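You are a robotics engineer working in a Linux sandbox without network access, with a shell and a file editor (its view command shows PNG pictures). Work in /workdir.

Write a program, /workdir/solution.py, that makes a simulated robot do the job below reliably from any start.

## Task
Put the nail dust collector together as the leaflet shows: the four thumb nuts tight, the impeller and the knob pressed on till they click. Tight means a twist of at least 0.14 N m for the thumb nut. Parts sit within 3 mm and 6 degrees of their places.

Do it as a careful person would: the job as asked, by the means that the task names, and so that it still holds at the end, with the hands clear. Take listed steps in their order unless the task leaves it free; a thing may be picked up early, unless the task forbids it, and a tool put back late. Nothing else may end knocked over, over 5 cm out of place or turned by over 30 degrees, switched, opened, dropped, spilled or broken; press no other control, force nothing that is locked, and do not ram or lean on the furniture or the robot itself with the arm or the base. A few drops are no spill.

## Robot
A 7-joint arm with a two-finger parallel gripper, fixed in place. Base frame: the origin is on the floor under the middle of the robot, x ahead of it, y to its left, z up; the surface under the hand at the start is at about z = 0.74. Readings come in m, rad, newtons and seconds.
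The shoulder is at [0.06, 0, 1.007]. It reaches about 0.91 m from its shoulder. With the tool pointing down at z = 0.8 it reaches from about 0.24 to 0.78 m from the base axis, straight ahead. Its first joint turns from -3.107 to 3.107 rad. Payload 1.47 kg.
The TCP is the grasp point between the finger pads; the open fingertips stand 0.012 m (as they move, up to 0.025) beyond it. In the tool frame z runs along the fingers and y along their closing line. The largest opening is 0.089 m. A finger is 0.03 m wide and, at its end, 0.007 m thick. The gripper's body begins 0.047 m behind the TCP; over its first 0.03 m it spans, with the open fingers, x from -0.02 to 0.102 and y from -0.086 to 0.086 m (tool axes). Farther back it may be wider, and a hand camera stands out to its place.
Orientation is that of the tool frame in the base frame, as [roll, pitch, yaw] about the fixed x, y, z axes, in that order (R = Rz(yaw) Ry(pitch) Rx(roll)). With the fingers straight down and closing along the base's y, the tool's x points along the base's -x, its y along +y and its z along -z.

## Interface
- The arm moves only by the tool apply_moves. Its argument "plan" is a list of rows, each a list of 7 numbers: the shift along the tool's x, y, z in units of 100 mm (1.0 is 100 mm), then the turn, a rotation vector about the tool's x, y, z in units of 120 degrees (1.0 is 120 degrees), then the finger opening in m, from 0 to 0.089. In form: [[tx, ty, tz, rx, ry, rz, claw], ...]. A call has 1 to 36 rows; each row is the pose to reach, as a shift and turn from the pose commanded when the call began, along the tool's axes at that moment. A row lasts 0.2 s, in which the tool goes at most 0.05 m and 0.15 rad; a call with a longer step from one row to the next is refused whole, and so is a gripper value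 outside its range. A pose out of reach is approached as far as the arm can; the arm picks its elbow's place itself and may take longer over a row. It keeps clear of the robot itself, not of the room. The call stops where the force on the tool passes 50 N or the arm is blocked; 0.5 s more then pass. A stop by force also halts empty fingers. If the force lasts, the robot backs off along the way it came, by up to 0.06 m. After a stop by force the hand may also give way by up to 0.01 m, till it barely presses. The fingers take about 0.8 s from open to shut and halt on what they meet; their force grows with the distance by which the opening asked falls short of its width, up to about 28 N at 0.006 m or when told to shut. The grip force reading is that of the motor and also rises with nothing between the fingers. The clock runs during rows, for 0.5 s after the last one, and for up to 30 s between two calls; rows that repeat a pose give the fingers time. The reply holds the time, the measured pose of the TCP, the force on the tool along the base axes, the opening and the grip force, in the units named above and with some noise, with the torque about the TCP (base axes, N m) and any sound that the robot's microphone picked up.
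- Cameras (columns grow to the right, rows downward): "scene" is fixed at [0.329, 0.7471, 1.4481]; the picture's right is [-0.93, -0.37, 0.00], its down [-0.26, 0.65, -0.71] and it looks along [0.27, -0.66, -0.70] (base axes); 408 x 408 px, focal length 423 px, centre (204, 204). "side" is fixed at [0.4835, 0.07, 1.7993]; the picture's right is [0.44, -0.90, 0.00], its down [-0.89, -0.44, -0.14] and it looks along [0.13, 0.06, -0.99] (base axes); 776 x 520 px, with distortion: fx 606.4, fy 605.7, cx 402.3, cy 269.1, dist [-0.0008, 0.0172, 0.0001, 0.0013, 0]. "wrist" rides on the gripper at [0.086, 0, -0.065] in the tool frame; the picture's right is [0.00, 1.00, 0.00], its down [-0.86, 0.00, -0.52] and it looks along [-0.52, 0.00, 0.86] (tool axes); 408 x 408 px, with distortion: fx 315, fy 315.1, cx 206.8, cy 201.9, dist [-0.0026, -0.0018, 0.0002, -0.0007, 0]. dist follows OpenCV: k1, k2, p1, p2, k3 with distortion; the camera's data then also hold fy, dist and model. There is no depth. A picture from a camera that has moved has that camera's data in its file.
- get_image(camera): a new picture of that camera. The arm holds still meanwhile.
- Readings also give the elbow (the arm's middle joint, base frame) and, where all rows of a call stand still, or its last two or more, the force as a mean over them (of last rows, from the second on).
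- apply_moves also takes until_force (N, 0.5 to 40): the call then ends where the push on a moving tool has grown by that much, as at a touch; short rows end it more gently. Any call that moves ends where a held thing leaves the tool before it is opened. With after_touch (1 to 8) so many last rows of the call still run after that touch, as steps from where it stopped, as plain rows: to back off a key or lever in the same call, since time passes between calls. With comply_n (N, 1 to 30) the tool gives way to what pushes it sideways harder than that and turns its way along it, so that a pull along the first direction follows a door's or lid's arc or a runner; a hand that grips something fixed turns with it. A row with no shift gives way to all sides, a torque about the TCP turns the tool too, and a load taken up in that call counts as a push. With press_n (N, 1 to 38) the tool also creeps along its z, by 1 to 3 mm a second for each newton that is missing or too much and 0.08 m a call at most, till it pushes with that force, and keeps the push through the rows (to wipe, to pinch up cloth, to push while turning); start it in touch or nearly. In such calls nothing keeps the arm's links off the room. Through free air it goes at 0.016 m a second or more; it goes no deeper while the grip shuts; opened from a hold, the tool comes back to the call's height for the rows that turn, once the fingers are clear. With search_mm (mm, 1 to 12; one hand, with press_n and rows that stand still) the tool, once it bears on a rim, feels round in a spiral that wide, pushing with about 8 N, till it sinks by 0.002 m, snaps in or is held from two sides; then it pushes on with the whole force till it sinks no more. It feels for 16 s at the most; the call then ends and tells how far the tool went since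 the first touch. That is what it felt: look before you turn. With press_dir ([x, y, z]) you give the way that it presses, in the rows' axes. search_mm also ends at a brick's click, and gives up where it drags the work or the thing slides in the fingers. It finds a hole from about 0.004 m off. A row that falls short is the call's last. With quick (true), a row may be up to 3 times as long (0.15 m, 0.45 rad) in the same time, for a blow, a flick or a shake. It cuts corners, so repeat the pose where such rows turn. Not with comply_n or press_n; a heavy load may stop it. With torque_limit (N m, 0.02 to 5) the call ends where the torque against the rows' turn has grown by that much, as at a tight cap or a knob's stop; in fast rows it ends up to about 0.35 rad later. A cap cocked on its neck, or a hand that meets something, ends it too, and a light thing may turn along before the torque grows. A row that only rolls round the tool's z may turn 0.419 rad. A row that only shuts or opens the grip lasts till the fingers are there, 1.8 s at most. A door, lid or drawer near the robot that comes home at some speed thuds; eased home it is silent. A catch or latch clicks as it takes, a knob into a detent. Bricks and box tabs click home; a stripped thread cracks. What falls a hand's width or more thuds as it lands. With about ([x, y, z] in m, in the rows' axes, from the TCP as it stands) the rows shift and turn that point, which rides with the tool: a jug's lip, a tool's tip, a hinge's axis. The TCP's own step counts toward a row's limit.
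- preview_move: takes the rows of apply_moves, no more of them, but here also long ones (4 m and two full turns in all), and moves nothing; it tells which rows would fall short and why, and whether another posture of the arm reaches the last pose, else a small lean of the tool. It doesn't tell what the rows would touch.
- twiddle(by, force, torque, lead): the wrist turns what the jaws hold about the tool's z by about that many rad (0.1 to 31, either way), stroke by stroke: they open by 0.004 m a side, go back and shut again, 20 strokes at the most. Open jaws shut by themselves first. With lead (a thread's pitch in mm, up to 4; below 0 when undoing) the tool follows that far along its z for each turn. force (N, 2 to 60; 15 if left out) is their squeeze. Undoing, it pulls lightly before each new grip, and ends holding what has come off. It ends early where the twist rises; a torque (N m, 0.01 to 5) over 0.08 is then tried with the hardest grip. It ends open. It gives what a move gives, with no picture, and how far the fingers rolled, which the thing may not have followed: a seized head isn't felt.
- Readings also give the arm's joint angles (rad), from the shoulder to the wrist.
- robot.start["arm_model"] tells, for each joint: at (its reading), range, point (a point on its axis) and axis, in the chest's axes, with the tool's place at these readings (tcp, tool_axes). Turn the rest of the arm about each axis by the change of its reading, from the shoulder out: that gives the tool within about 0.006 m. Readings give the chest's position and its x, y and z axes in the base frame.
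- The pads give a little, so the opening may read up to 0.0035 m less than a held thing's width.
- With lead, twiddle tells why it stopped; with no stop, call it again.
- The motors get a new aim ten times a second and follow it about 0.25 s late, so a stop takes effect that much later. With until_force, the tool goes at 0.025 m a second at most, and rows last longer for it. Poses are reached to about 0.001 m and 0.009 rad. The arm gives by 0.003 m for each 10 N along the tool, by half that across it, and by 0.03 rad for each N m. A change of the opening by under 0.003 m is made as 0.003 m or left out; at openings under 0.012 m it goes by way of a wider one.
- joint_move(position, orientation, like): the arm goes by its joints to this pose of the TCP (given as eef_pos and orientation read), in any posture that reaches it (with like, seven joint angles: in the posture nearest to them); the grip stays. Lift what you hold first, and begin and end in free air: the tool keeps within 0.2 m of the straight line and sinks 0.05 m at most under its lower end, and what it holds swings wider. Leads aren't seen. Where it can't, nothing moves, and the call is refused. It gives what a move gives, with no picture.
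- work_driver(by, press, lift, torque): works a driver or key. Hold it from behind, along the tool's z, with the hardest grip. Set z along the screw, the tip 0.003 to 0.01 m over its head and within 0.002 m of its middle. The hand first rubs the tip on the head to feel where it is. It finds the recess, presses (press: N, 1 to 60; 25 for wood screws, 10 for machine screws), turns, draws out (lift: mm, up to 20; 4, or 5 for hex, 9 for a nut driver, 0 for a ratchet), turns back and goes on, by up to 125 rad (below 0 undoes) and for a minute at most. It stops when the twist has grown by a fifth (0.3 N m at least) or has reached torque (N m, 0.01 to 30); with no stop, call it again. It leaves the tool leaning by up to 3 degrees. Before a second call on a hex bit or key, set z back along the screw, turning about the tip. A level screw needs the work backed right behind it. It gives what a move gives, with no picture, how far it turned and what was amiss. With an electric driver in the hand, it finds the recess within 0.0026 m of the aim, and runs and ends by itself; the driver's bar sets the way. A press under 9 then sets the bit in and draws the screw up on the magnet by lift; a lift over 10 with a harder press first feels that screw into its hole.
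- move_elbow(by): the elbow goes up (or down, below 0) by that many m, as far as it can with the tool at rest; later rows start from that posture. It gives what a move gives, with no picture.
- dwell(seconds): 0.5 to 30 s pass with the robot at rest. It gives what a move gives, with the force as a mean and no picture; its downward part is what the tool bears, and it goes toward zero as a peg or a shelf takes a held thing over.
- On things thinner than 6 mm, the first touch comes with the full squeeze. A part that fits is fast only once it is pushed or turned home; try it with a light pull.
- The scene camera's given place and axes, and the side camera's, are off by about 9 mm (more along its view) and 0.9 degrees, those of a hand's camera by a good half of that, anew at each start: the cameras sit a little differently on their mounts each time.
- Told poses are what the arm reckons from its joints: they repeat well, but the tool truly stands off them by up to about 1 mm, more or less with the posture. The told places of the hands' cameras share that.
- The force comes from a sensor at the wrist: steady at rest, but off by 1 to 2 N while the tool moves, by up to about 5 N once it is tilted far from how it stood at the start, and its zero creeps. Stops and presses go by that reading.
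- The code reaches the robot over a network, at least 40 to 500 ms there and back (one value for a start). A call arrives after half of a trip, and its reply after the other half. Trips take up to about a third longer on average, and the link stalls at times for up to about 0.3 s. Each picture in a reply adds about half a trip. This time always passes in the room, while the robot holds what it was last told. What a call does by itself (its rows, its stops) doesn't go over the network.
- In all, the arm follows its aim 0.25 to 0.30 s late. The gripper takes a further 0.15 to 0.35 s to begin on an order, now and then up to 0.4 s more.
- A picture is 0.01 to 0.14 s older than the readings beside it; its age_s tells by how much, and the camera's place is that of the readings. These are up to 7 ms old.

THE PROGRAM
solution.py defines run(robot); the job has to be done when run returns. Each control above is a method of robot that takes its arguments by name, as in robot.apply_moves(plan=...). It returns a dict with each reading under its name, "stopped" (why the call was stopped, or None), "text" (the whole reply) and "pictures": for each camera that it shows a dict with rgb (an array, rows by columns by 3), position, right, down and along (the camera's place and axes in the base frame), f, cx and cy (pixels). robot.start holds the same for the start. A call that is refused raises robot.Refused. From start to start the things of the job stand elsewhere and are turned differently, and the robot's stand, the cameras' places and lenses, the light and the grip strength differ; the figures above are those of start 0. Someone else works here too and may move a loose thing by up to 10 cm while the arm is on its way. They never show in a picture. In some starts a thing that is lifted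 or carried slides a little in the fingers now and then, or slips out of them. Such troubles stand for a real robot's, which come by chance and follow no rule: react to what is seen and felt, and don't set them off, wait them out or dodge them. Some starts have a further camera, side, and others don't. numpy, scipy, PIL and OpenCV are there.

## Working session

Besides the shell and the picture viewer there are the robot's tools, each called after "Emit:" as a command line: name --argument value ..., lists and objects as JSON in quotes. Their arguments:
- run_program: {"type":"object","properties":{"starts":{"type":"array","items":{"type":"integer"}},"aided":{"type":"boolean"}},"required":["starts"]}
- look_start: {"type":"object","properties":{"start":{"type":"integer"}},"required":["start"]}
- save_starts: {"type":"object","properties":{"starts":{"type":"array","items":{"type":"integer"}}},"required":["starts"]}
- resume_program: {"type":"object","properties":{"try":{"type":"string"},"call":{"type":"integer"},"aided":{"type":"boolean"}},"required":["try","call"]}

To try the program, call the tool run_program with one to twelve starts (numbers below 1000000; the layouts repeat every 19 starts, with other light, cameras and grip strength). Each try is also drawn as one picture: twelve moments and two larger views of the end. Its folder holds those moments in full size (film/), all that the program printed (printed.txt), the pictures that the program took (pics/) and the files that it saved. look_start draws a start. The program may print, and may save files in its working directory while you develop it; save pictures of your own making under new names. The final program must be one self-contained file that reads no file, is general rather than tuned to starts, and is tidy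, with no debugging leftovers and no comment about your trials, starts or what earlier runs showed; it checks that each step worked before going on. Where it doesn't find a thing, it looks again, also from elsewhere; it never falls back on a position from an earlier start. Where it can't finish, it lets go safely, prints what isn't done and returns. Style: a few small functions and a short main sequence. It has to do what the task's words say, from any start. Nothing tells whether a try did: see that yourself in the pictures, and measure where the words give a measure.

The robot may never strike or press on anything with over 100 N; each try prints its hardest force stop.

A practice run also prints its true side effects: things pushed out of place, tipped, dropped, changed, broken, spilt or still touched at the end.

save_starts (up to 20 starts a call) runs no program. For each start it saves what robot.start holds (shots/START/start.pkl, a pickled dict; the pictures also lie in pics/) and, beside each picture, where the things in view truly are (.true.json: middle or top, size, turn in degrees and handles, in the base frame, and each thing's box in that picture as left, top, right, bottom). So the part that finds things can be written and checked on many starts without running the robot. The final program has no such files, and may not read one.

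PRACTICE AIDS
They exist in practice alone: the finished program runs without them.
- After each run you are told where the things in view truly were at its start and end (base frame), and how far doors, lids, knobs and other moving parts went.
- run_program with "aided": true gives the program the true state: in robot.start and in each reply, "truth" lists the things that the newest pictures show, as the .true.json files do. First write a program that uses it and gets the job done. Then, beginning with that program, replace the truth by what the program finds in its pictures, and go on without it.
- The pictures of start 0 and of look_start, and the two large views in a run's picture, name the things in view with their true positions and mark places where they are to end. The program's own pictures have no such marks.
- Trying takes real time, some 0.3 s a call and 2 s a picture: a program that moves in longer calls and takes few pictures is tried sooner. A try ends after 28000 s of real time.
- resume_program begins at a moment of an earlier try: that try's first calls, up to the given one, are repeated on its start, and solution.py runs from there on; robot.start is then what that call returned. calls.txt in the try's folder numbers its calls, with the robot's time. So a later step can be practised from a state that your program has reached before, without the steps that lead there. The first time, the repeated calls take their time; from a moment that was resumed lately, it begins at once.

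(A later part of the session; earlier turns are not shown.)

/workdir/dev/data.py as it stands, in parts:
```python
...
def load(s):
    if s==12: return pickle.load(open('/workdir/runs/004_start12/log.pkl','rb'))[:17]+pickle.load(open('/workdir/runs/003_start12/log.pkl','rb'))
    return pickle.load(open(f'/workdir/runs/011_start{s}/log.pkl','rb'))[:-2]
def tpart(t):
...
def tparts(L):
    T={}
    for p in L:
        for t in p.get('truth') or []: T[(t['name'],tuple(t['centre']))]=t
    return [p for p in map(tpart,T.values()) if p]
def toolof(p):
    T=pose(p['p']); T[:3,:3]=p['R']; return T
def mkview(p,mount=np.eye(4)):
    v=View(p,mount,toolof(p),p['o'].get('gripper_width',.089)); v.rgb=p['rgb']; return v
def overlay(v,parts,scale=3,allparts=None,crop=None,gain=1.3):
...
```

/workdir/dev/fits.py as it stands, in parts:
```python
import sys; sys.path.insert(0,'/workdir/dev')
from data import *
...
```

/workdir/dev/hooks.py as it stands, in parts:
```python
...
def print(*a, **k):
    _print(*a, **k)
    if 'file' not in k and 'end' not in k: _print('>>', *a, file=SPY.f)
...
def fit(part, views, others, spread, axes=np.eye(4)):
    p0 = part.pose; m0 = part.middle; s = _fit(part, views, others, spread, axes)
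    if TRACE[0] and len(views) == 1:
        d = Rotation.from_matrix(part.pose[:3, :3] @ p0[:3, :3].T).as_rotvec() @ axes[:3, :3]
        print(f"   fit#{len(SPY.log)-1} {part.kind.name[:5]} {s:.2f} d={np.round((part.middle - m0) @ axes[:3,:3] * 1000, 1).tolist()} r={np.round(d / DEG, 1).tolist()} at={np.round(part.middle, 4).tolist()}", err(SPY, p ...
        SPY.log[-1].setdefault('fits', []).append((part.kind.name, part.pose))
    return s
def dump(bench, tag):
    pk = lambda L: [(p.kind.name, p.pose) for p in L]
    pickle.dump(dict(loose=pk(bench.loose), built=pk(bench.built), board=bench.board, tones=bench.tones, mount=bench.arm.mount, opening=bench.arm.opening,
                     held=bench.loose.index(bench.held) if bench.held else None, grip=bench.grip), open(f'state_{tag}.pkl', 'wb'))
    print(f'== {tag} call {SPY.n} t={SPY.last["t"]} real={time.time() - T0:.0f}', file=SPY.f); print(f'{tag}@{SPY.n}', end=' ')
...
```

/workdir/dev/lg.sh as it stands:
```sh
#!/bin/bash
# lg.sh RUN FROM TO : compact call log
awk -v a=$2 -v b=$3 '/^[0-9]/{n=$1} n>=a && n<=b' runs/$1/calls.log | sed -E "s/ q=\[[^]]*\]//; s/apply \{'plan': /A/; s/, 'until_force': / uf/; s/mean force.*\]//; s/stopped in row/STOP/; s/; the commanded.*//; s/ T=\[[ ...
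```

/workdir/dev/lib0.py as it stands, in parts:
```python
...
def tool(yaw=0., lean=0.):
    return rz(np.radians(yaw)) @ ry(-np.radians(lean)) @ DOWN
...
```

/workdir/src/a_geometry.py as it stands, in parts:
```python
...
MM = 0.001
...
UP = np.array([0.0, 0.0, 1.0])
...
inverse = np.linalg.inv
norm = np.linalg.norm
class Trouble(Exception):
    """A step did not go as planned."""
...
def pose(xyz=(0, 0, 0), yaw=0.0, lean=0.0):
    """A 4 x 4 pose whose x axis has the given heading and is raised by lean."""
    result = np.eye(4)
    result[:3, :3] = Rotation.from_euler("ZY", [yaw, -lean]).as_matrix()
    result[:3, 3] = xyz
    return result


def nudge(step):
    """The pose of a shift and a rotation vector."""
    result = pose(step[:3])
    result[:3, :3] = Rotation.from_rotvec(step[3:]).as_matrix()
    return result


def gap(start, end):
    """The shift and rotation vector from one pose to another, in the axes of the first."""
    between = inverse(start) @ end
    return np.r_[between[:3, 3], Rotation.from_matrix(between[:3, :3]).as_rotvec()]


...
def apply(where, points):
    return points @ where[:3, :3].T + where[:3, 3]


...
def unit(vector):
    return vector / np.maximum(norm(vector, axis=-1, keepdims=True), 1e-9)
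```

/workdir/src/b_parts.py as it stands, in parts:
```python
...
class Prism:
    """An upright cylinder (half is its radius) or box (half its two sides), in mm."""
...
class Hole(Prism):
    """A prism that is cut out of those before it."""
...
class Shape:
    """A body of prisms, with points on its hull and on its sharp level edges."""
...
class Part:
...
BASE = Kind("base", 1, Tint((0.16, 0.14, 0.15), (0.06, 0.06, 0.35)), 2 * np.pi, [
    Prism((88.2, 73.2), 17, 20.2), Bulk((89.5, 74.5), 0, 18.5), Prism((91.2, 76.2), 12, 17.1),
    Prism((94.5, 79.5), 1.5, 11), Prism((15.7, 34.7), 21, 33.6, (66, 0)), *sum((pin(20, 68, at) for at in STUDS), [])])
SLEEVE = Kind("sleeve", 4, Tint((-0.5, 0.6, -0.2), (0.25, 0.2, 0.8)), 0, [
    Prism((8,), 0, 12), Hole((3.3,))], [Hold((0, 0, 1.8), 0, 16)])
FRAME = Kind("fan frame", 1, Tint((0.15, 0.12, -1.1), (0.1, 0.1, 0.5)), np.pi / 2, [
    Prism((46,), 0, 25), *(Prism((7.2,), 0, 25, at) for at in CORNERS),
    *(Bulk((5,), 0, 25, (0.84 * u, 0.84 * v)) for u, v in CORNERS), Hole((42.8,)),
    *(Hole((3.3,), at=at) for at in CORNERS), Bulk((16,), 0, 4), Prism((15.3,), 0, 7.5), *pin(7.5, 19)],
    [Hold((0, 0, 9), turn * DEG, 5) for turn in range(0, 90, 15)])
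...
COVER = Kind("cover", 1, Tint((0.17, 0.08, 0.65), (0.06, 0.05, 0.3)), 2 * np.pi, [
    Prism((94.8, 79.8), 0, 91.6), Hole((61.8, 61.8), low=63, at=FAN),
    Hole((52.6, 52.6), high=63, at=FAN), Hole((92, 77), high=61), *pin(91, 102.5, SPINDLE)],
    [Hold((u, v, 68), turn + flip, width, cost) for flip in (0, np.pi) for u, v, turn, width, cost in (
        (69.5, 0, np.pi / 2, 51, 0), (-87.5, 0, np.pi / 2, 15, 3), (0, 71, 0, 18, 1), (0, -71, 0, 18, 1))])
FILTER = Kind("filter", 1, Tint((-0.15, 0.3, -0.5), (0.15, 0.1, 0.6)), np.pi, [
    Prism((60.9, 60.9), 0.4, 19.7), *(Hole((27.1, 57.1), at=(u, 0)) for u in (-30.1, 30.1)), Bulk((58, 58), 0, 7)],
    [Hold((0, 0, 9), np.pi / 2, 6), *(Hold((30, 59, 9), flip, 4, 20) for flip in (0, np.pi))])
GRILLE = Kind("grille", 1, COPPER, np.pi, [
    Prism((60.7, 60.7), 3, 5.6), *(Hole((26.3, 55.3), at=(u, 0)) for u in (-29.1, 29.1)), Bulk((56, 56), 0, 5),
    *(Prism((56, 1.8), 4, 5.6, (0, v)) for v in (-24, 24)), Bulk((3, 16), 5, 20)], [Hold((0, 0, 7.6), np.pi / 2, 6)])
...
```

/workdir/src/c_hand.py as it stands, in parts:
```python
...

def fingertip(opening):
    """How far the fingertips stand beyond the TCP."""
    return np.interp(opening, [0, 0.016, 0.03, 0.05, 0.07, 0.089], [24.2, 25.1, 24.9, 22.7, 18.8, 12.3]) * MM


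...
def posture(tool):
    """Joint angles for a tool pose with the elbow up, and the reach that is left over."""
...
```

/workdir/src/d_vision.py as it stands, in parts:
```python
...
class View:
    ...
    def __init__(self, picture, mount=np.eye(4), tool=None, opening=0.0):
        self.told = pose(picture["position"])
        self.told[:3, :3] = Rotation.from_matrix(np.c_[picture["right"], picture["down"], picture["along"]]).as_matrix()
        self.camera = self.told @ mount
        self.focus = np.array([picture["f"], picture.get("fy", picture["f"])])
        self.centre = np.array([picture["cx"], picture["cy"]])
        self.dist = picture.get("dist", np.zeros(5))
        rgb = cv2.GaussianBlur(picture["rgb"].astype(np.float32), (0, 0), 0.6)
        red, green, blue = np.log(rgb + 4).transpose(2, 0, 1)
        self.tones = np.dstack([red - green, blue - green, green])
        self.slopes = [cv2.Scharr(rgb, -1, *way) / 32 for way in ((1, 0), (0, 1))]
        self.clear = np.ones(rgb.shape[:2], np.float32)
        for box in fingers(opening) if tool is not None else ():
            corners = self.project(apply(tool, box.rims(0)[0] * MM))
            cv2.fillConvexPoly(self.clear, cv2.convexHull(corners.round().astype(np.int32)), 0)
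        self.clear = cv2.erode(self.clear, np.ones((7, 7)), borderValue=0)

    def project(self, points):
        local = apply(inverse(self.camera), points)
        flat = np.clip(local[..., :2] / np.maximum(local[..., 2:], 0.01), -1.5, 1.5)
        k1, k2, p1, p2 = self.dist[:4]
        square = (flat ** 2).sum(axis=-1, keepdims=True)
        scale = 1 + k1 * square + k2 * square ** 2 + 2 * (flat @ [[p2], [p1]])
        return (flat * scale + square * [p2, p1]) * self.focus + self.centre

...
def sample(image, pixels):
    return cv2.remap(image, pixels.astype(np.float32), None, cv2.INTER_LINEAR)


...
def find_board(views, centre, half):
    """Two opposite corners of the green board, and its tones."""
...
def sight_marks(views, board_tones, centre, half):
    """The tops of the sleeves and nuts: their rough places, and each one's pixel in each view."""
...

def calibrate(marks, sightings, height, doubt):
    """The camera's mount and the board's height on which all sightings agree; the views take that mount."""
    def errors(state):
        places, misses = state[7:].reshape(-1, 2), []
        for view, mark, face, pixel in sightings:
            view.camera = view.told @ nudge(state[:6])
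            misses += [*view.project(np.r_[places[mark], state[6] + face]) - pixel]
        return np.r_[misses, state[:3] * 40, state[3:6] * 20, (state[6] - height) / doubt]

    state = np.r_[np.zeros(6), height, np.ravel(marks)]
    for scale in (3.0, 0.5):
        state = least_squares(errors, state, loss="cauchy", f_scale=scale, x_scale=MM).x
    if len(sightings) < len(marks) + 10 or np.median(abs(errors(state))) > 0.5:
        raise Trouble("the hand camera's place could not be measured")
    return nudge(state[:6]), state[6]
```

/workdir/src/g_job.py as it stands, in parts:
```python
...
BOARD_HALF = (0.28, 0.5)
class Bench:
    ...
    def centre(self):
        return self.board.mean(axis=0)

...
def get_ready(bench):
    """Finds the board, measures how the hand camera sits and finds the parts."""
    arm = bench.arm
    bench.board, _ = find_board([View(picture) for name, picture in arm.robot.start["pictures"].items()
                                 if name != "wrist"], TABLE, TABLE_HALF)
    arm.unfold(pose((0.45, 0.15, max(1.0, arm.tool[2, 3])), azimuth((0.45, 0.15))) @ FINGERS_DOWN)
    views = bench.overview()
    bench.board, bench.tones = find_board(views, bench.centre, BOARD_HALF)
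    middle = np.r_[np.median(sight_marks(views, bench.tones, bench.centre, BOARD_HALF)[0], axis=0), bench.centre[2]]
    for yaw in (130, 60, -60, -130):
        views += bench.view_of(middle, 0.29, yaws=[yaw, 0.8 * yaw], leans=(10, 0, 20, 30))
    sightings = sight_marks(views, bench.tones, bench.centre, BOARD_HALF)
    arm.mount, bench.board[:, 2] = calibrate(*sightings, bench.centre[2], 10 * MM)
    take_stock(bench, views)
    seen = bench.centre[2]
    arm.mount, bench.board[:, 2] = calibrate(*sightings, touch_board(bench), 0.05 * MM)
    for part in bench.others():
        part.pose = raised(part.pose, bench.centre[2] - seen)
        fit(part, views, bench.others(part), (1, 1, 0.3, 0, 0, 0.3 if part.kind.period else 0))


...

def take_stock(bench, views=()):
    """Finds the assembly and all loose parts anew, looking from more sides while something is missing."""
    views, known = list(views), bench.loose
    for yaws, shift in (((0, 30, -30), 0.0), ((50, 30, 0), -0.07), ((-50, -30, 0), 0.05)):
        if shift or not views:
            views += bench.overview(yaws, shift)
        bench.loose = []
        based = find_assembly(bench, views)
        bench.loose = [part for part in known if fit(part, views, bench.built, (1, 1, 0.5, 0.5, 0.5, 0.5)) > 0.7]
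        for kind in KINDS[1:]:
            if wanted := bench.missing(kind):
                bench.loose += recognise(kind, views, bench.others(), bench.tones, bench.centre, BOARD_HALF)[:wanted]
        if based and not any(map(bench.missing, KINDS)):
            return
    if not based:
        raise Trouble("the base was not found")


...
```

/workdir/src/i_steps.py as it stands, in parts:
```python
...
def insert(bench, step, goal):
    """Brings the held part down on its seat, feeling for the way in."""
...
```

```bash
cd /workdir && python - <<'EOF'
p='/workdir/src/d_vision.py'; s=open(p).read()
a=s.index('def calibrate(')
s=s[:a]+'''def sight_fingertips(views):
    """The middle of each open fingertip's dark outline, as a point and as the pixel where it is seen."""
    view, sightings = views[0], []
    slopes = np.mean([np.dstack(np.gradient(view.tones[..., 2])[::-1]) for view in views], axis=0)
    for side in (-1, 1):
        points, out = (apply(view.tool, rows * (1, side, 1) * MM) for rows in (OUTLINE[:, :3], OUTLINE[:, 3:]))
        pixels = view.project(points)
        across = unit(view.project(points + out - view.tool[:3, 3]) - pixels)
        for reach in (30, 1.5):
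            shifts = np.array(list(product(np.linspace(-reach, reach, 61), repeat=2)))
            pixels = pixels + shifts[np.argmax((sample(slopes, pixels + shifts[:, None]) * across).sum(axis=(1, 2)))]
        sightings.append((points.mean(axis=0), view.project(points.mean(axis=0)) + (pixels - view.project(points))[0]))
    return sightings


def calibrate(views, marks, sightings, height):
    """The camera's mount and the board's height on which all sightings agree; the views take that mount."""
    def errors(state, tips, scale):
        places = state[7:].reshape(-1, 2)
        for view in views:
            view.camera = view.told @ nudge(state[:6])
        misses = [view.project(np.r_[places[mark], state[6] + face]) - pixel for view, mark, face, pixel in sightings]
        return np.r_[np.arcsinh(np.ravel(misses) / scale), state[3:6] * 20, (state[6] - height) * 50,
                     np.ravel([views[0].project(point) - pixel for point, pixel in tips]) * 10]

    state = np.r_[np.zeros(6), height, np.ravel(marks)]
    for scale in (3.0, 0.5, 0.5):
        result = least_squares(errors, state, x_scale=MM, args=(sight_fingertips(views), scale))
        state = result.x
    if len(sightings) < len(marks) + 10 or np.median(abs(result.fun)) > 1.5:
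        raise Trouble("the hand camera's place could not be measured")
    return nudge(state[:6]), state[6]
'''
s=s.replace("        self.camera = self.told @ mount\n","        self.camera, self.tool = self.told @ mount, tool\n")
open(p,'w').write(s)
p='/workdir/src/c_hand.py'; s=open(p).read()
s=s.replace('''

def fingertip(opening):''','''
# Points on the outline of an open fingertip as the hand camera sees it, and the way out at each (tool frame, mm).
OUTLINE = np.array([*((x, 44.5, 11.4, 0, -1, 0) for x in range(-10, 11, 4)),
                    *((16.2, y, 10.3, 1, 0, 1) for y in (48.0, 48.7, 49.4, 50.1)),
                    *((16.2, 51.4, z, 0, 1, 0) for z in (1, 3, 5, 7))])


def fingertip(opening):''',1)
open(p,'w').write(s)
p='/workdir/src/g_job.py'; s=open(p).read()
a=s.index("    sightings = sight_marks(views"); b=s.index('def take_stock')
s=s[:a]+'''    marks, sightings = sight_marks(views, bench.tones, bench.centre, BOARD_HALF)
    arm.mount, bench.board[:, 2] = calibrate(views, marks, sightings, bench.centre[2])
    take_stock(bench, views)


'''+s[b:]
open(p,'w').write(s)
EOF
cat > dev/t_cal.py <<'EOF'
import sys,time,os; sys.path.insert(0,'/workdir/dev')
from data import *
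runs=[f'017_start{s}' for s in (2,3,9,5,10,12,0,14)]+[f'011_start{s}' for s in (6,13,17)]
out={}
for r in runs:
    L=pickle.load(open(f'/workdir/runs/{r}/log.pkl','rb'))
    V=[mkview(p) for p in L[:7] if p['o']['gripper_width']>.088]
    cache=f'/tmp/sm_{r}.pkl'
    if not os.path.exists(cache):
        c=np.array([.65,.2,.745]); board,tones=find_board(V[:3],c,(.3,.6)); marks,S=sight_marks(V,tones,board.mean(0),BOARD_HALF)
        pickle.dump((marks,[(V.index(v),*x) for v,*x in S]),open(cache,'wb'))
    marks,S=pickle.load(open(cache,'rb')); S=[(V[i],*x) for i,*x in S]
    M,z=calibrate(V,marks,S,.745); out[r]=(M,z)
    st=f'/workdir/runs/{r}/state_r.pkl'; old=pickle.load(open(st,'rb')) if os.path.exists(st) else None
    tips=sight_fingertips(V)
    print(r,len(S),np.round(gap(np.eye(4),M)*1000,1),round(z,4),np.round(np.ravel([V[0].project(a)-b for a,b in tips]),2), np.round((inverse(V[0].tool)@V[0].told@(M-old['mount']))[:3,3]*1000,1) if old else '')
pickle.dump(out,open('/tmp/mounts.pkl','wb'))
EOF
time python dev/t_cal.py
```

```text
017_start2 48 [ -2.3   5.8   2.    7.2 -11.7   4.9] 0.7484 [ 0.   -0.05  0.05  0.05] [-0.4  1.   0.8]
017_start3 48 [ -1.1  -1.7  -5.4 -14.4  -5.7   0.8] 0.7474 [ 0.   -0.1   0.05  0.1 ] [1.  2.4 1.5]
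017_start9 46 [-2.3 -3.6  4.3 -2.  15.   3.3] 0.7466 [-0.05  0.05 -0.05 -0.05] [-0.2 -3.4  0.2]
017_start5 45 [ 5.5 -2.4 -2.5 -8.9 -1.9  1.6] 0.7484 [ 0.   -0.1   0.05  0.05] [-0.7  2.4 -1. ]
017_start10 46 [ 3.7 -2.7  4.7 -2.4  6.8 -4.2] 0.7476 [ 0.05 -0.05  0.05  0.05] [0.3 1.1 0.9]
017_start12 45 [  6.5  -2.4   2.6  -4.7 -14.4   8.7] 0.7465 [ 0.05 -0.05  0.05  0.15] [0.9 2.9 2.7]
017_start0 46 [-0.7 -5.   3.6 -3.3  5.9  1.1] 0.7452 [ 0.   -0.05  0.    0.  ] [1.7 0.8 2.9]
017_start14 46 [-1.  -5.2  0.5 -1.8  0.7 -4.7] 0.7512 [ 0.    0.   -0.05  0.05] [-0.9 -1.1  1.9]
011_start6 45 [-5.3 -2.9  2.2 -6.2  5.  13.1] 0.7459 [-0.05  0.05  0.   -0.25] 
011_start13 46 [ 3.8  1.9 13.1 -5.4 -6.6 -2.9] 0.7465 [ 0.   -0.15  0.05  0.  ] 
011_start17 45 [ 1.7  5.1  9.5 -6.6 -7.9  2.6] 0.7478 [ 0.05 -0.1   0.    0.05] 
real	0m34.453s
user	0m34.693s
sys	0m0.408s
```

```bash
cd /workdir && cat > /tmp/q4.py <<'EOF'
import sys,time,os; sys.path.insert(0,'/workdir/dev')
from data import *
MS=pickle.load(open('/tmp/mounts.pkl','rb'))
for r,(M,z) in MS.items():
    L=pickle.load(open(f'/workdir/runs/{r}/log.pkl','rb'))
    V=[mkview(p,M) for p in L[:7] if p['o']['gripper_width']>.088]
    P=tparts(L[:7]); o=f'{r} {z:.4f} '
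    for k in (BASE,COVER,FILTER,GRILLE,FRAME):
        for p in [p for p in P if p.kind is k][:1]:
            zs=[]
            for vs in (V[:3],V[3:]):
                q=Part(k,p.pose); sh=fit(q,vs,[a for a in P if a is not p],(2,2,2,0,0,1)); zs.append((q.pose[2,3]-p.pose[2,3])*1000 if sh else np.nan)
            o+=f' {k.name[:3]} {zs[0]:4.1f} {zs[1]:4.1f}'
    if r.startswith('017'):
        zs=[]
        for p in L[7:]:
            for n,T in p.get('fits',[]):
                if n=='base' and len(zs)<6:
                    q=Part(BASE,T); fit(q,[mkview(p,M)],[],(2,2,2,0,0,.5)); zs.append(round((q.pose[2,3]-.748)*1000,1))
        o+=f'  close {np.array(zs)}'
    print(o)
EOF
time python /tmp/q4.py
```

```text
017_start2 0.7484  bas -0.5 -0.3 cov  0.1  1.6 fil -0.9  0.0 gri -0.7 -0.5 fan -0.2  0.3  close [ 1.7 -0.4  1.1 -0.2 -0.4 -0.6]
017_start3 0.7474  bas -0.7 -0.9 cov  0.9  2.4 fil -1.8 -0.2 gri -0.7 -0.1 fan -1.2  0.8  close [-1.4 -0.9 -0.9 -1.4 -1.1 -1. ]
017_start9 0.7466  bas -1.9 -1.2 cov -0.2 -0.9 fil -0.0  0.7 gri -0.2  0.1 fan -3.7 -0.6  close [-0.7 -0.2 -0.5 -0.5 -0.6 -0.3]
017_start5 0.7484  bas -1.0 -0.6 cov -1.0  1.4 fil -2.3 -0.4 gri -1.8 -1.2 fan -1.5  0.6  close [-0.6 -0.3 -0.  -0.5 -0.5  0. ]
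017_start10 0.7476  bas -0.6 -0.5 cov -0.4  0.8 fil -1.3 -0.1 gri -1.2 -0.1 fan  2.1  nan  close [-0.5 -0.5 -0.5 -0.9 -0.6 -0.8]
017_start12 0.7465  bas -1.0 -1.4 cov -0.8  1.6 fil -2.6 -0.3 gri -2.2 -0.7 fan  1.2 -1.0  close [-1.7 -1.7 -1.5 -1.6 -1.4 -1.5]
017_start0 0.7452  bas -1.0 -2.5 cov -1.0 -0.9 fil -1.0 -1.0 gri -0.3 -1.7 fan -1.8 -1.2  close [-1.  -0.9 -0.9 -1.  -1.2 -1.2]
017_start14 0.7512  bas  1.6  2.4 cov  1.5  2.4 fil  1.9  1.7 gri  1.2  2.2 fan -1.4  0.9  close [0.8 1.2 0.6 0.9 1.  0.9]
011_start6 0.7459  bas -1.7 -2.0 cov -1.8 -0.1 fil -0.8 -0.5 gri  0.1 -1.2 fan -3.1 -0.2
011_start13 0.7465  bas -0.7 -0.8 cov -0.7  1.5 fil -0.9  0.2 gri -1.4 -0.5 fan -0.3 -1.3
011_start17 0.7478  bas -0.1 -0.4 cov -0.6  3.5 fil -2.0  1.5 gri -1.6 -1.0 fan  2.2 -0.3
real	0m26.765s
user	0m44.910s
sys	0m0.367s
```

```bash
cd /workdir && python - <<'EOF'
p='/workdir/src/c_hand.py'; s=open(p).read()
s=s.replace("(x, 44.5, 11.4,","(x, 44.5, 10.9,").replace("(16.2, y, 10.3,","(16.2, y, 9.8,")
open(p,'w').write(s)
p='/workdir/dev/t_cal.py'; s=open(p).read()
s=s.replace("M,z=calibrate(V,marks,S,.745); out[r]=(M,z)","""M,z=calibrate(V,marks,S,.745,20*MM); z0=z
    P=tparts(L[:7]); b=[p for p in P if p.kind is BASE]
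    if b: fit(b[0],V,P[:0],(2,2,2,0,0,1)); M,z=calibrate(V,marks,S,b[0].pose[2,3],.05*MM)
    out[r]=(M,z)""")
open(p,'w').write(s)
p='/workdir/src/d_vision.py'; s=open(p).read()
s=s.replace("def calibrate(views, marks, sightings, height):","def calibrate(views, marks, sightings, height, doubt):").replace("(state[6] - height) * 50","(state[6] - height) / doubt")
open(p,'w').write(s)
EOF
python dev/t_cal.py | cut -c1-70; cat > /tmp/q5.py <<'EOF'
import sys,time,os; sys.path.insert(0,'/workdir/dev')
from data import *
MS=pickle.load(open('/tmp/mounts.pkl','rb')); ALL=[]
for r,(M,z) in MS.items():
    if not r.startswith('017'): continue
    L=pickle.load(open(f'/workdir/runs/{r}/log.pkl','rb')); E=[]; B=[]
    for p in L[7:]:
        F=p.get('fits',[])
        if len(F)>=3 and F[0][0]=='sleeve':
            v=mkview(p,M); T=toolof(p)
            ts=[t for t in p['truth'] if 'sleeve' in t['name'] and norm(t['centre']-T[:3,3])<.04]; tb=[t for t in p['truth'] if 'base' in t['name']]
            if not ts or not tb: continue
            b=Part(BASE,F[-1][1]); fit(b,[v],[],(2,2,2,0,0,.5)); off=b.pose[:3,3]-np.r_[tb[0]['centre'][:2],.748]
            true=np.array(ts[0]['centre'])+off; s=Part(SLEEVE,F[0][1].copy()); s.pose[:3,3]+=true-s.middle
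            sh=fit(s,[v],[],(3,1,3,0,2,0),T); ray=unit(true-v.camera[:3,3]); d=(s.middle-true)*1000
            E.append([d@ray,d@T[:3,1],d@np.cross(T[:3,1],ray),((true-T[:3,3])@T[:3,1])*1000,sh]); B.append(off*1000)
    print(r,len(E),'ray,y,perp,ytool,share',np.round(np.median(E,0),2),np.round(np.std(E,0),2),'base',np.round(np.median(B,0),1),np.round(np.std(B,0),1)); ALL+=E
print(np.round(np.median(ALL,0),2))
EOF
python /tmp/q5.py
```

```text
017_start2 48 [ -2.3   6.2   1.5   8.7 -11.5   4.8] 0.7482 [ 0.   -0.0
017_start3 48 [ -1.1  -1.4  -5.9 -13.5  -5.8   0.9] 0.7477 [ 0.05 -0.1
017_start9 46 [-2.3 -3.3  3.8 -0.7 15.2  3.3] 0.7466 [-0.05  0.05 -0.0
017_start5 45 [ 5.5 -2.  -2.9 -7.3 -1.6  0.8] 0.7481 [ 0.05 -0.05  0. 
017_start10 46 [ 3.7 -2.4  4.2 -1.7  6.7 -4.3] 0.748 [ 0.05 -0.05  0. 
017_start12 45 [  6.3  -2.1   2.3  -4.5 -14.    8.3] 0.7472 [ 0.05 -0.
017_start0 46 [-0.7 -4.8  3.2 -3.9  5.8  1.1] 0.7462 [-0.05  0.    0. 
017_start14 46 [-0.9 -4.7 -0.1  0.4  0.5 -4.5] 0.7507 [ 0.   0.  -0.1 
011_start6 45 [-5.3 -2.6  1.7 -5.8  4.9 13. ] 0.7464 [-0.05  0.05 -0.0
011_start13 46 [ 3.8  2.1 12.6 -5.8 -6.4 -3.7] 0.7475 [ 0.15 -0.05  0.
011_start17 45 [ 1.7  5.4  9.1 -5.7 -7.9  2.6] 0.7479 [ 0.   -0.05 -0.
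017_start2 8 ray,y,perp,ytool,share [ 2.    0.48 -0.2  -0.01  0.95] [0.5  0.33 0.38 0.47 0.04] base [0.7 0.2 0.4] [0.3 0.1 0.7]
017_start3 8 ray,y,perp,ytool,share [ 2.47  1.04  0.3  -0.91  0.96] [0.42 0.38 0.27 0.28 0.04] base [ 0.1  0.7 -0.6] [0.2 0.2 0.2]
017_start9 12 ray,y,perp,ytool,share [ 1.35 -1.02  0.35  0.41  0.92] [0.93 0.35 0.6  0.45 0.02] base [-0.8  0.2 -0.1] [0.2 0.2 0.5]
017_start5 10 ray,y,perp,ytool,share [ 2.01  0.92 -0.27  0.14  0.93] [0.8  0.31 0.49 0.29 0.02] base [ 1. -0.  0.] [0.2 0.2 0.7]
017_start10 8 ray,y,perp,ytool,share [ 2.9   0.2   0.09 -0.27  0.92] [0.42 0.22 0.25 0.17 0.04] base [ 0.6  0.7 -0.2] [0.2 0.1 0.2]
017_start12 13 ray,y,perp,ytool,share [-0.04  0.97 -0.25 -0.9   0.92] [0.91 0.4  0.33 0.54 0.05] base [ 0.4  0.6 -1.2] [0.1 0.4 0.1]
017_start0 10 ray,y,perp,ytool,share [ 2.27  0.34  0.28 -0.79  0.97] [0.66 0.24 0.18 0.26 0.04] base [-0.2  1.1 -0.5] [0.2 0.1 0.1]
017_start14 10 ray,y,perp,ytool,share [ 2.62  0.46 -0.43  0.28  0.91] [0.9  0.72 0.29 0.83 0.05] base [0.1 0.9 1.2] [0.3 0.6 1.1]
[ 2.18  0.43 -0.   -0.27  0.93]
```

```bash
cd /workdir && cat > /tmp/q6.py <<'EOF'
import sys,time,os; sys.path.insert(0,'/workdir/dev')
from data import *
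MS=pickle.load(open('/tmp/mounts.pkl','rb')); ALL=[]
for r,(M,z) in MS.items():
    if not r.startswith('017'): continue
    L=pickle.load(open(f'/workdir/runs/{r}/log.pkl','rb')); old=pickle.load(open(f'/workdir/runs/{r}/state_r.pkl','rb'))['mount']
    V=[mkview(p) for p in L[:7]]; marks,S=pickle.load(open(f'/tmp/sm_{r}.pkl','rb')); S=[(V[i],*x) for i,*x in S if i>=3]
    M2,_=calibrate(V,marks,S,z,.05*MM)
    E=[]
    for p in L[7:]:
        F=[f for f in p.get('fits',[]) if f[0]=='base']
        if F and len(E)<10:
            v=mkview(p,M); b=Part(BASE,F[-1][1]); sh=fit(b,[v],[],(2,2,2,.7,.7,.5))
            n=b.pose[:3,2]
            E.append([np.cross(UP,(v.told@m@inverse(v.camera))[:3,:3]@n)@toolof(p)[:3,:2]*1000 for m in (old,M,M2)])
    print(r,len(E),'tilt mrad old/new/close',np.round(np.median(E,0),1).tolist(),'sd',np.round(np.std(E,0)[1],1))
EOF
python /tmp/q6.py
```

```text
017_start2 10 tilt mrad old/new/close [[-0.2, 4.1], [2.1, 5.4], [3.1, 6.0]] sd [2.9 3.5]
017_start3 10 tilt mrad old/new/close [[3.9, 4.7], [9.6, 1.6], [11.6, 1.3]] sd [2.6 2. ]
017_start9 10 tilt mrad old/new/close [[3.1, 2.1], [-6.6, 4.9], [-9.1, 5.3]] sd [1.5 2.9]
017_start5 10 tilt mrad old/new/close [[-3.6, 0.1], [2.8, 2.7], [4.6, 3.1]] sd [5.4 2. ]
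017_start10 10 tilt mrad old/new/close [[4.3, 3.7], [6.6, 2.8], [7.2, 2.9]] sd [3.  1.7]
017_start12 10 tilt mrad old/new/close [[1.9, 4.9], [8.3, 1.6], [9.3, 1.6]] sd [2.8 1.2]
017_start0 10 tilt mrad old/new/close [[3.1, 3.2], [5.6, -1.1], [5.6, -2.0]] sd [0.9 1.5]
017_start14 10 tilt mrad old/new/close [[7.5, 5.9], [4.0, 7.2], [3.5, 8.2]] sd [0.9 2.7]
```

```bash
cd /workdir && python - <<'EOF'
p='/workdir/src/d_vision.py'; s=open(p).read()
a=s.index('def calibrate(')
s=s[:a]+'''def calibrate(views, marks, sightings, height, doubt):
    """The camera's mount, the fingers' offset from the told TCP and the board's height on which all sightings agree."""
    def errors(state, tips, scale):
        places, offset = state[9:].reshape(-1, 2), views[0].tool[:3, :2] @ state[6:8]
        for view in views:
            view.camera = view.told @ nudge(state[:6])
        misses = [view.project(np.r_[places[mark], state[8] + face]) - pixel for view, mark, face, pixel in sightings]
        return np.r_[np.arcsinh(np.ravel(misses) / scale), state[3:6] * 20, state[6:8] / MM, (state[8] - height) / doubt,
                     np.ravel([views[0].project(point + offset) - pixel for point, pixel in tips]) * 10]

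    state = np.r_[np.zeros(8), height, np.ravel(marks)]
    for scale in (3.0, 0.5, 0.5):
        result = least_squares(errors, state, x_scale=MM, args=(sight_fingertips(views), scale))
        state = result.x
    if len(sightings) < len(marks) + 10 or np.median(abs(result.fun)) > 1.5:
        raise Trouble("the hand camera's place could not be measured")
    return nudge(state[:6]), pose((*state[6:8], 0)), state[8]
'''
open(p,'w').write(s)
p='/workdir/dev/t_cal.py'; s=open(p).read()
s=s.replace("M,z=cal","M,O,z=cal").replace("round(z,4),","round(z0,4),round(z,4),np.round(O[:2,3]*1000,1),")
open(p,'w').write(s)
EOF
python dev/t_cal.py | cut -c1-80; sed -i 's/M2,_=calibrate/M2,_,_=calibrate/' /tmp/q6.py; python /tmp/q6.py; python /tmp/q5.py
```

```text
017_start2 48 [-3.2  5.7  1.3  7.6 -8.8  4.1] 0.7483 0.7479 [ 0.5 -0.6] [2.05 1.
017_start3 48 [ -3.6  -0.6  -5.6 -11.1   1.4  -0.1] 0.7479 0.7475 [-0.7 -1.4] [ 
017_start9 46 [ 0.3 -3.6  3.9 -2.8  7.3  7.3] 0.7478 0.7475 [0.  1.5] [-4.95 -0.
017_start5 45 [ 3.5 -2.6 -3.3 -7.8  4.4 -2.5] 0.7477 0.7473 [ 0.4 -1.1] [3.65 0.
017_start10 46 [ 2.5 -2.2  4.4 -1.  10.1 -4.9] 0.7482 0.748 [-0.2 -0.7] [ 2.05 -
017_start12 45 [ 4.1 -1.5  2.4 -3.1 -6.9  5.2] 0.748 0.7477 [-0.5 -1.3] [ 3.7  -
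017_start0 46 [-1.3 -3.5  3.8 -1.8  7.8  0.2] 0.748 0.7477 [-1.5 -0.3] [-0.15 -3
017_start14 46 [-0.3 -5.8 -0.5 -2.1 -1.3 -4.1] 0.7505 0.7501 [1.1 0.4] [-0.25  2
011_start6 45 [-4.1 -2.1  1.9 -4.8  1.5 14.8] 0.747 0.7468 [-0.6  0.8] [-2.85 -1
011_start13 46 [ 2.2  2.9 13.  -3.9 -1.7 -5.5] 0.7481 0.7481 [-0.9 -1. ] [ 2.45 
011_start17 45 [-1.9  5.5  9.3 -6.1  4.3 -2.3] 0.7486 0.7485 [-0.1 -2. ] [ 6.55 
017_start2 10 tilt mrad old/new/close [[-0.1, 5.2], [0.0, 5.3], [2.5, 6.2]] sd [2.3 3.8]
017_start3 10 tilt mrad old/new/close [[4.6, 4.0], [4.1, 3.3], [7.3, 4.1]] sd [3.3 1.9]
017_start9 10 tilt mrad old/new/close [[1.2, 2.6], [-2.1, 3.2], [-2.6, 5.5]] sd [2.5 1.9]
017_start5 10 tilt mrad old/new/close [[-3.7, 0.6], [-1.8, 2.8], [4.4, 1.9]] sd [3.9 2.8]
017_start10 10 tilt mrad old/new/close [[4.3, 3.8], [4.0, 3.5], [4.0, 4.4]] sd [2.4 1.4]
017_start12 10 tilt mrad old/new/close [[3.2, 5.0], [5.2, 3.0], [6.1, 3.8]] sd [1.1 1. ]
017_start0 10 tilt mrad old/new/close [[4.1, 4.3], [5.1, 2.0], [4.9, -1.5]] sd [1.5 1.6]
017_start14 10 tilt mrad old/new/close [[7.1, 5.5], [5.0, 4.3], [5.4, 7.1]] sd [3.7 4.8]
017_start2 8 ray,y,perp,ytool,share [ 1.93  0.18 -0.17 -0.25  0.96] [0.55 0.34 0.17 0.48 0.04] base [0.9 0.6 0.5] [0.2 0.1 0.5]
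017_start3 8 ray,y,perp,ytool,share [ 2.57  0.22  0.19 -1.56  0.99] [0.38 0.34 0.27 0.25 0.04] base [-0.3  1.4 -0.6] [0.1 0.1 0.1]
017_start9 12 ray,y,perp,ytool,share [1.58 0.03 0.31 1.08 0.92] [0.96 0.25 0.45 0.37 0.03] base [-0.6 -0.4 -0.4] [0.2 0.2 0.4]
017_start5 10 ray,y,perp,ytool,share [ 1.88  0.04 -0.4  -0.2   0.95] [0.6  0.26 0.39 0.31 0.01] base [ 1.   0.7 -0. ] [0.2 0.2 0.2]
017_start10 8 ray,y,perp,ytool,share [ 2.68 -0.19  0.1  -0.58  0.92] [0.43 0.24 0.25 0.16 0.03] base [ 0.5  1.  -0.1] [0.2 0.1 0.2]
017_start12 13 ray,y,perp,ytool,share [ 0.59  0.18 -0.3  -1.43  0.92] [0.81 0.35 0.31 0.52 0.06] base [ 0.2  1.3 -0.8] [0.1 0.3 0.1]
017_start0 10 ray,y,perp,ytool,share [ 2.45  0.09  0.02 -0.86  0.97] [0.7  0.26 0.2  0.27 0.03] base [-1.2  0.9 -0.9] [0.2 0.1 0.1]
017_start14 10 ray,y,perp,ytool,share [ 2.64  0.67 -0.19  0.44  0.9 ] [0.35 0.31 0.27 0.34 0.07] base [0.9 0.9 1.5] [0.1 0.2 0.2]
[ 2.21  0.12 -0.05 -0.49  0.94]
```

```bash
cd /workdir && cat > /tmp/q7.py <<'EOF'
import sys,time,os; sys.path.insert(0,'/workdir/dev')
from data import *
MS=pickle.load(open('/tmp/mounts.pkl','rb')); C=[]
for r,(M,z) in MS.items():
    if not r.startswith('017'): continue
    L=pickle.load(open(f'/workdir/runs/{r}/log.pkl','rb')); n=0
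    for p in L[7:]:
        F=p.get('fits',[])
        if len(F)>=3 and F[0][0]=='sleeve' and n<6:
            v=mkview(p,M); T=toolof(p)
            ts=[t for t in p['truth'] if 'sleeve' in t['name'] and norm(t['centre']-T[:3,3])<.04]; tb=[t for t in p['truth'] if 'base' in t['name']]
            if not ts or not tb: continue
            b=Part(BASE,F[-1][1]); fit(b,[v],[],(2,2,2,0,0,.5)); off=b.pose[:3,3]-np.r_[tb[0]['centre'][:2],.748]
            C.append((v,T,F[0][1],np.array(ts[0]['centre'])+off)); n+=1
for r,lo,hi,h in ((8,0,12,3.3),(7.85,0,12,3.3),(7.85,.2,11.8,3.3),(7.7,0,12,3.3),(7.85,.2,11.8,3.0),(7.85,.2,11.8,3.6)):
    K=Shape([Prism((r,),lo,hi),Hole((h,),lo-.01,hi+.01) if 0 else Hole((h,))]); K.height=.012; E=[]
    for v,T,P,true in C:
        s=Part(K,P.copy()); s.pose[:3,3]+=true-s.middle
        sh=fit(s,[v],[],(3,1,3,0,1,0),T); ray=unit(true-v.camera[:3,3]); d=(s.middle-true)*1000
        E.append([d@ray,d@T[:3,1],d@np.cross(T[:3,1],ray),sh])
    print(r,lo,hi,h,np.round(np.median(E,0),2),np.round(np.std(E,0),2))
EOF
python /tmp/q7.py
```

```text
8 0 12 3.3 [2.46 0.07 0.01 0.94] [0.61 0.35 0.38 0.05]
7.85 0 12 3.3 [1.25 0.08 0.03 0.95] [0.65 0.35 0.37 0.05]
7.85 0.2 11.8 3.3 [ 0.22  0.11 -0.02  0.92] [0.64 0.36 0.37 0.05]
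7.7 0 12 3.3 [0.04 0.13 0.05 0.94] [0.71 0.35 0.37 0.05]
7.85 0.2 11.8 3.0 [-0.05  0.12 -0.01  0.86] [0.57 0.34 0.37 0.07]
7.85 0.2 11.8 3.6 [ 0.42  0.1  -0.04  0.84] [0.69 0.43 0.37 0.06]
```

```bash
cd /workdir && for s in 5 10; do n=$(grep "left the tool" runs/017_start$s/calls.log | head -1 | cut -d' ' -f1); dev/lg.sh 017_start$s $((n-1)) $((n+3)) 200; done; dev/lg.sh 017_start2 129 141 200
```

```text
46 A1 t=134.7 p=[0.5885,0.2884,0.7758] o=[-3.141,-0.176,1.572] F=[0.2,0.0,0.5] w=0.014 
47 A19 t=136.2 p=[0.5888,0.2879,0.8358] o=[3.14,-0.176,1.572] F=[0.1,0.0,0.3] w=0.0 STOP 5: the held thing left the tool
>> Trying again: the arm was stopped: STOP 5: the held thing left the tool
48 A3 t=137.6 p=[0.5888,0.2879,0.8357] o=[-3.141,-0.176,1.572] F=[-0.1,0.0,0.3] w=0.0 
49 A10 t=140.4 p=[0.5888,0.288,0.8907] o=[-3.141,-0.176,1.572] F=[-0.2,0.1,0.3] w=0.0 
50 A26 t=147.4 p=[0.6515,-0.0547,1.0881] o=[3.141,-0.436,-0.093] F=[0.0,0.1,0.4] w=0.0889 
24 A1 t=86.6 p=[0.5279,0.1688,0.7753] o=[3.138,-0.002,0.26] F=[0.0,-0.3,0.1] w=0.0148 
25 A18 t=89.0 p=[0.5356,0.1692,0.8942] o=[3.14,-0.002,0.26] F=[0.3,0.2,0.2] w=0.0 heard: thud / STOP 10: the held thing left the tool
>> Trying again: the arm was stopped: STOP 10: the held thing left the tool
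26 A3 t=90.1 p=[0.5356,0.1693,0.8942] o=[3.138,-0.002,0.26] F=[0.1,-0.1,0.1] w=0.0 
27 A1 t=90.9 p=[0.5356,0.1693,0.8942] o=[3.138,-0.002,0.26] F=[0.0,0.0,-0.1] w=0.0 
28 A27 t=97.9 p=[0.5964,-0.1545,1.0909] o=[3.142,-0.438,-0.279] F=[-0.3,0.1,-0.2] w=0.0887 
129 A10,'press_n': 12,'press_dir': [-0.421,-0.001,0.907],'comply_n': 2 t=313.1 p=[0.7733,0.3235,0.8444] o=[-3.141,-0.45,0.429] F=[-0.3,-0.4,10.4] w=0.0 
130 A10,'press_n': 25,'press_dir': [-0.435,0.001,0.9],'comply_n': 2 t=315.9 p=[0.7731,0.3233,0.8433] o=[-3.138,-0.454,0.426] F=[-0.3,-0.5,24.1] w=0.0  / heard: snap
131 A12 t=319.0 p=[0.7685,0.3209,0.86] o=[-3.138,-0.421,0.426] F=[0.1,-0.6,-0.1] w=0.0 
== 9 call 131 t=319.0 real=712
>> Trying again: the cover is out of reach.
132 A3 t=322.0 p=[0.7685,0.3209,0.8598] o=[-3.14,-0.421,0.426] F=[0.0,-0.5,0.0] w=0.0 
133 A6 t=323.9 p=[0.769,0.3207,0.8939] o=[-3.138,-0.421,0.427] F=[0.4,-0.3,-0.2] w=0.0 
134 A19 t=329.4 p=[0.7067,0.0327,1.0918] o=[3.14,-0.429,0.049] F=[0.2,-0.6,0.0] w=0.0889 
135 PIC 34
136 A17 t=333.8 p=[0.7076,0.2913,1.0899] o=[-3.141,-0.435,0.419] F=[0.0,-0.7,0.2] w=0.0889 
137 PIC 35
138 A14 t=337.6 p=[0.6202,0.4932,1.0691] o=[-3.14,-0.782,0.723] F=[0.4,-0.2,0.3] w=0.0889 
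139 PIC 36
>> Trying again: the cover is out of reach.
140 A3 t=341.6 p=[0.6204,0.493,1.0692] o=[-3.14,-0.782,0.723] F=[0.5,-0.1,0.4] w=0.0889 
141 A1 t=342.5 p=[0.6204,0.493,1.0692] o=[-3.14,-0.782,0.723] F=[0.4,-0.2,0.4] w=0.0889 
```

```bash
cd /workdir && cat > dev/moves.py <<'EOF'
import sys,pickle,numpy as np
for r in sys.argv[1:]:
    L=pickle.load(open(f'/workdir/runs/{r}/log.pkl','rb')); last={}
    for p in L:
        for t in p.get('truth') or []:
            n=t['name']
            if 'sleeve' in n or 'nut' in n: continue
            if n in last and np.linalg.norm(np.subtract(t['centre'],last[n][0]))>.0025 and t['centre'][2]<.8 and abs(t['centre'][2]-last[n][0][2])<.003: print(r,n,last[n],'->',t['centre'],t['yaw'],p['name'])
            last[n]=(t['centre'],t['yaw'],p['name'])
EOF
python dev/moves.py 017_start{2,3,9,5,10,12,0,14}; grep -n "^==" runs/017_start2/calls.log; grep -c . runs/017_start2/calls.txt; head -30 runs/017_start2/printed.txt | cut -c1-200 | head -3; ls runs/017_start2/film
```

```text
017_start2 collector cover ([0.778, 0.537, 0.799], -90.0, 'c83') -> [0.791, 0.565, 0.799] -90.0 c85
16:== r call 15 t=39.3 real=125
46:== 0 call 35 t=112.3 real=277
74:== 1 call 52 t=145.6 real=367
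100:== 2 call 68 t=181.2 real=453
125:== 3 call 83 t=212.8 real=532
150:== 4 call 98 t=245.9 real=599
179:== 9a call 115 t=277.5 real=651
197:== 9 call 131 t=319.0 real=712
171
r@15 0@35 1@52 2@68 3@83 4@98 9a@115 Trying again: a place was out of reach.
9@131 Trying again: the cover is out of reach.
Trying again: the cover is out of reach.
00_0s.png
01_24s.png
02_79s.png
03_99s.png
04_123s.png
05_146s.png
06_178s.png
07_210s.png
08_251s.png
09_298s.png
10_353s.png
11_416s.pngTraceback (most recent call last):
  File "/workdir/dev/moves.py", line 9, in <module>
    last[n]=(t['centre'],t['yaw'],p['name'])
                         ~^^^^^^^
KeyError: 'yaw'
```

View /workdir/runs/017_start2/film.png

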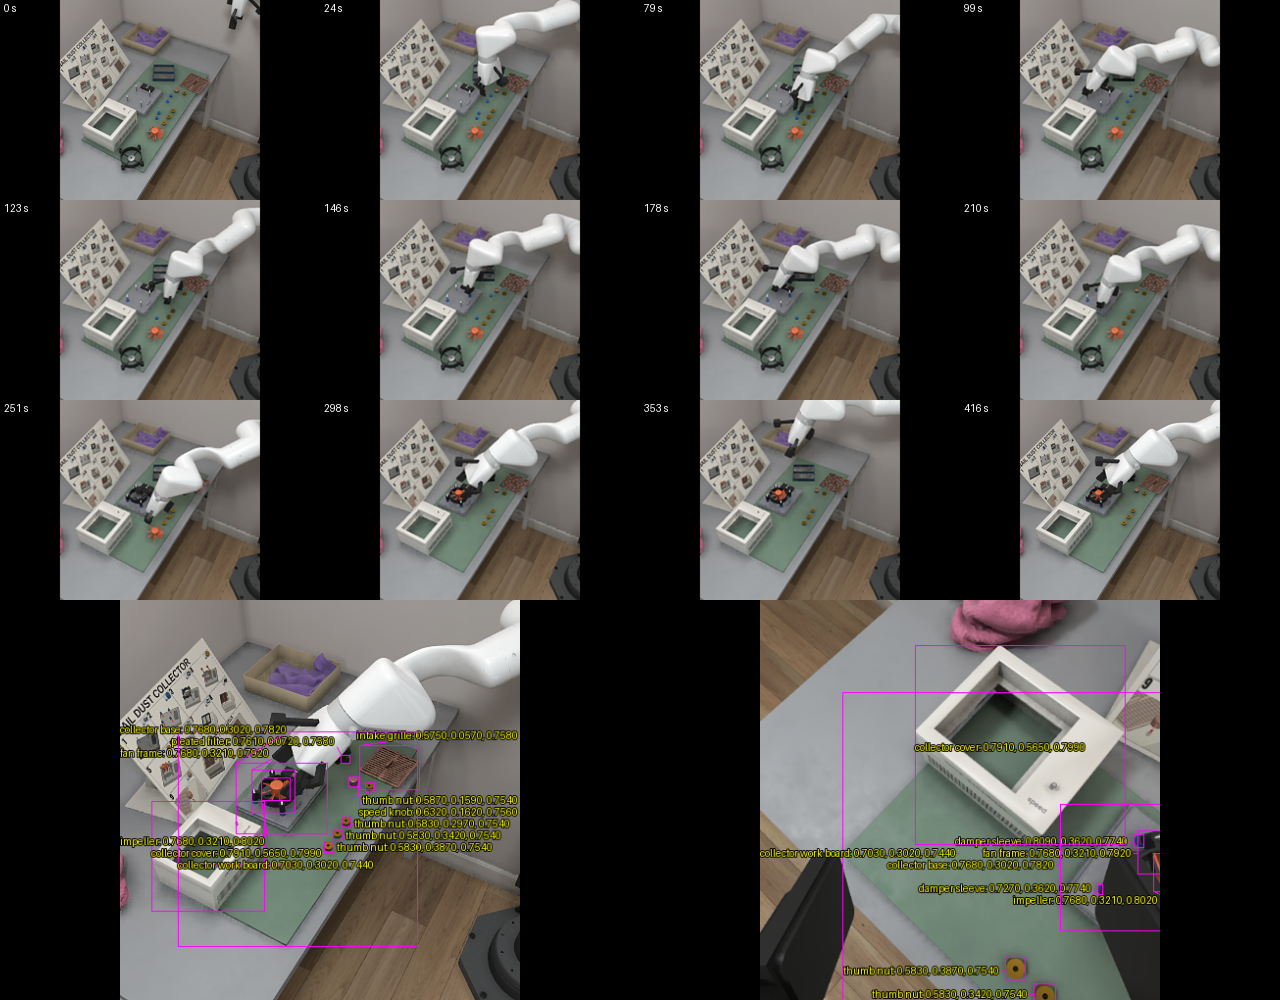

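```bash
cd /workdir && grep -E "^(10[4-9]|11[0-9]) apply" runs/017_start2/calls.log | sed -E 's/F=.*q=/q=/' | cut -c1-330; cat > /tmp/q8.py <<'EOF'
import sys,re; sys.path.insert(0,'/workdir/dev')
from data import *
for l in open('/workdir/runs/017_start2/calls.log'):
    m=re.match(r'(\d+) apply.* p=(\[.*?\]) o=(\[.*?\]).* q=(\[.*?\])',l)
    if m and 104<int(m.group(1))<120:
        T=pose(eval(m.group(2))); T[:3,:3]=Rotation.from_euler('xyz',eval(m.group(3))).as_matrix(); j,left=posture(T); print(m.group(1),np.round(j,2),round(left*1000,1))
EOF
python /tmp/q8.py
```

```text
104 apply {'plan': 1} t=258.7 p=[0.5951, 0.4581, 0.7925] o=[-3.14, -0.317, -0.002] q=[0.859, 0.859, -0.141, 1.374, -0.176, 0.693, 0.902] mean force: [0.33, -0.27, 0.36]
105 apply {'plan': 21} t=263.6 p=[0.7706, 0.3213, 0.9073] o=[-3.138, -0.318, 0.522] q=[0.382, 1.051, 0.086, 0.714, -0.04, 1.065, -0.096] 
107 apply {'plan': 7} t=266.1 p=[0.7717, 0.3219, 0.8542] o=[3.138, -0.281, 0.526] q=[0.391, 1.152, 0.077, 0.667, -0.049, 1.045, -0.093] 
109 apply {'plan': 13, 'until_force': 3} t=268.4 p=[0.7714, 0.3231, 0.8481] o=[3.138, -0.253, 0.525] q=[0.405, 1.293, 0.075, 0.414, -0.052, 1.183, -0.096] out of reach, approached as far as the arm can: row 5 (row 5: the arm is stretched; short by 0.003 m and 0.017 rad)
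110 apply {'plan': 12, 'until_force': 4} t=270.3 p=[0.7715, 0.3226, 0.8417] o=[3.138, -0.253, 0.525] q=[0.401, 1.264, 0.068, 0.483, -0.044, 1.141, -0.096] out of reach, approached as far as the arm can: row 4 (row 4: the arm is stretched; short by 0.004 m and 0.0 rad) / stopped in row 5: the force on the tool changed by as much 
111 apply {'plan': 10, 'until_force': 6} t=272.2 p=[0.7704, 0.3219, 0.8392] o=[-3.137, -0.246, 0.531] q=[0.401, 1.326, 0.079, 0.372, -0.044, 1.201, -0.11] out of reach, approached as far as the arm can: row 2 (row 2: the arm is stretched; short by 0.004 m and 0.017 rad)
112 apply {'plan': 10, 'until_force': 8} t=273.3 p=[0.7707, 0.3225, 0.8372] o=[3.139, -0.25, 0.525] q=[0.41, 1.363, 0.059, 0.312, -0.035, 1.22, -0.103] out of reach, approached as far as the arm can: row 2 (row 2: the arm is stretched; short by 0.004 m and 0.0 rad)
113 apply {'plan': 1} t=275.5 p=[0.77, 0.3222, 0.8372] o=[3.139, -0.25, 0.525] q=[0.412, 1.395, 0.059, 0.255, -0.035, 1.244, -0.103] mean force: [0.25, -0.46, -0.18]
114 apply {'plan': 6} t=277.5 p=[0.7682, 0.3212, 0.8712] o=[3.139, -0.25, 0.525] q=[0.41, 1.251, 0.042, 0.419, -0.016, 1.222, -0.103] 
116 apply {'plan': 1} t=279.9 p=[0.7683, 0.3212, 0.8716] o=[3.139, -0.251, 0.525] q=[0.41, 1.251, 0.042, 0.419, -0.016, 1.222, -0.103] mean force: [0.23, -0.36, -0.06]
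117 apply {'plan': 10} t=280.8 p=[0.7683, 0.3212, 0.8715] o=[3.139, -0.25, 0.525] q=[0.41, 1.251, 0.042, 0.419, -0.016, 1.222, -0.103] out of reach, approached as far as the arm can: row 1 (row 1: the arm is stretched; short by 0.012 m and 0.0 rad)
118 apply {'plan': 3} t=282.1 p=[0.7683, 0.3212, 0.8716] o=[3.139, -0.251, 0.525] q=[0.41, 1.251, 0.042, 0.419, -0.016, 1.222, -0.103] mean force: [0.27, -0.4, -0.03]
119 apply {'plan': 4} t=283.9 p=[0.766, 0.3199, 0.8937] o=[3.14, -0.255, 0.525] q=[0.412, 1.267, 0.04, 0.328, -0.014, 1.293, -0.105] 
105 [ 0.41  1.05  0.    0.72  0.04  1.06 -0.12] 8.3
107 [ 0.42  1.15  0.    0.67  0.03  1.04 -0.12] 5.9
109 [ 0.42  1.3   0.    0.4   0.02  1.19 -0.11] -0.1
110 [ 0.42  1.26  0.    0.48  0.03  1.14 -0.11] 0.5
111 [ 0.42  1.29  0.    0.45  0.04  1.17 -0.12] 0.2
112 [ 0.42  1.26  0.    0.51  0.03  1.13 -0.11] 1.0
113 [ 0.42  1.24  0.    0.55  0.03  1.11 -0.11] 1.7
114 [ 0.42  1.23  0.    0.45  0.03  1.21 -0.11] 0.2
116 [ 0.42  1.23  0.    0.46  0.03  1.2  -0.11] 0.3
117 [ 0.42  1.25  0.    0.43  0.03  1.22 -0.11] 0.1
118 [ 0.42  1.23  0.    0.46  0.03  1.2  -0.11] 0.3
119 [ 0.42  1.18  0.    0.48  0.03  1.22 -0.11] 0.6
```

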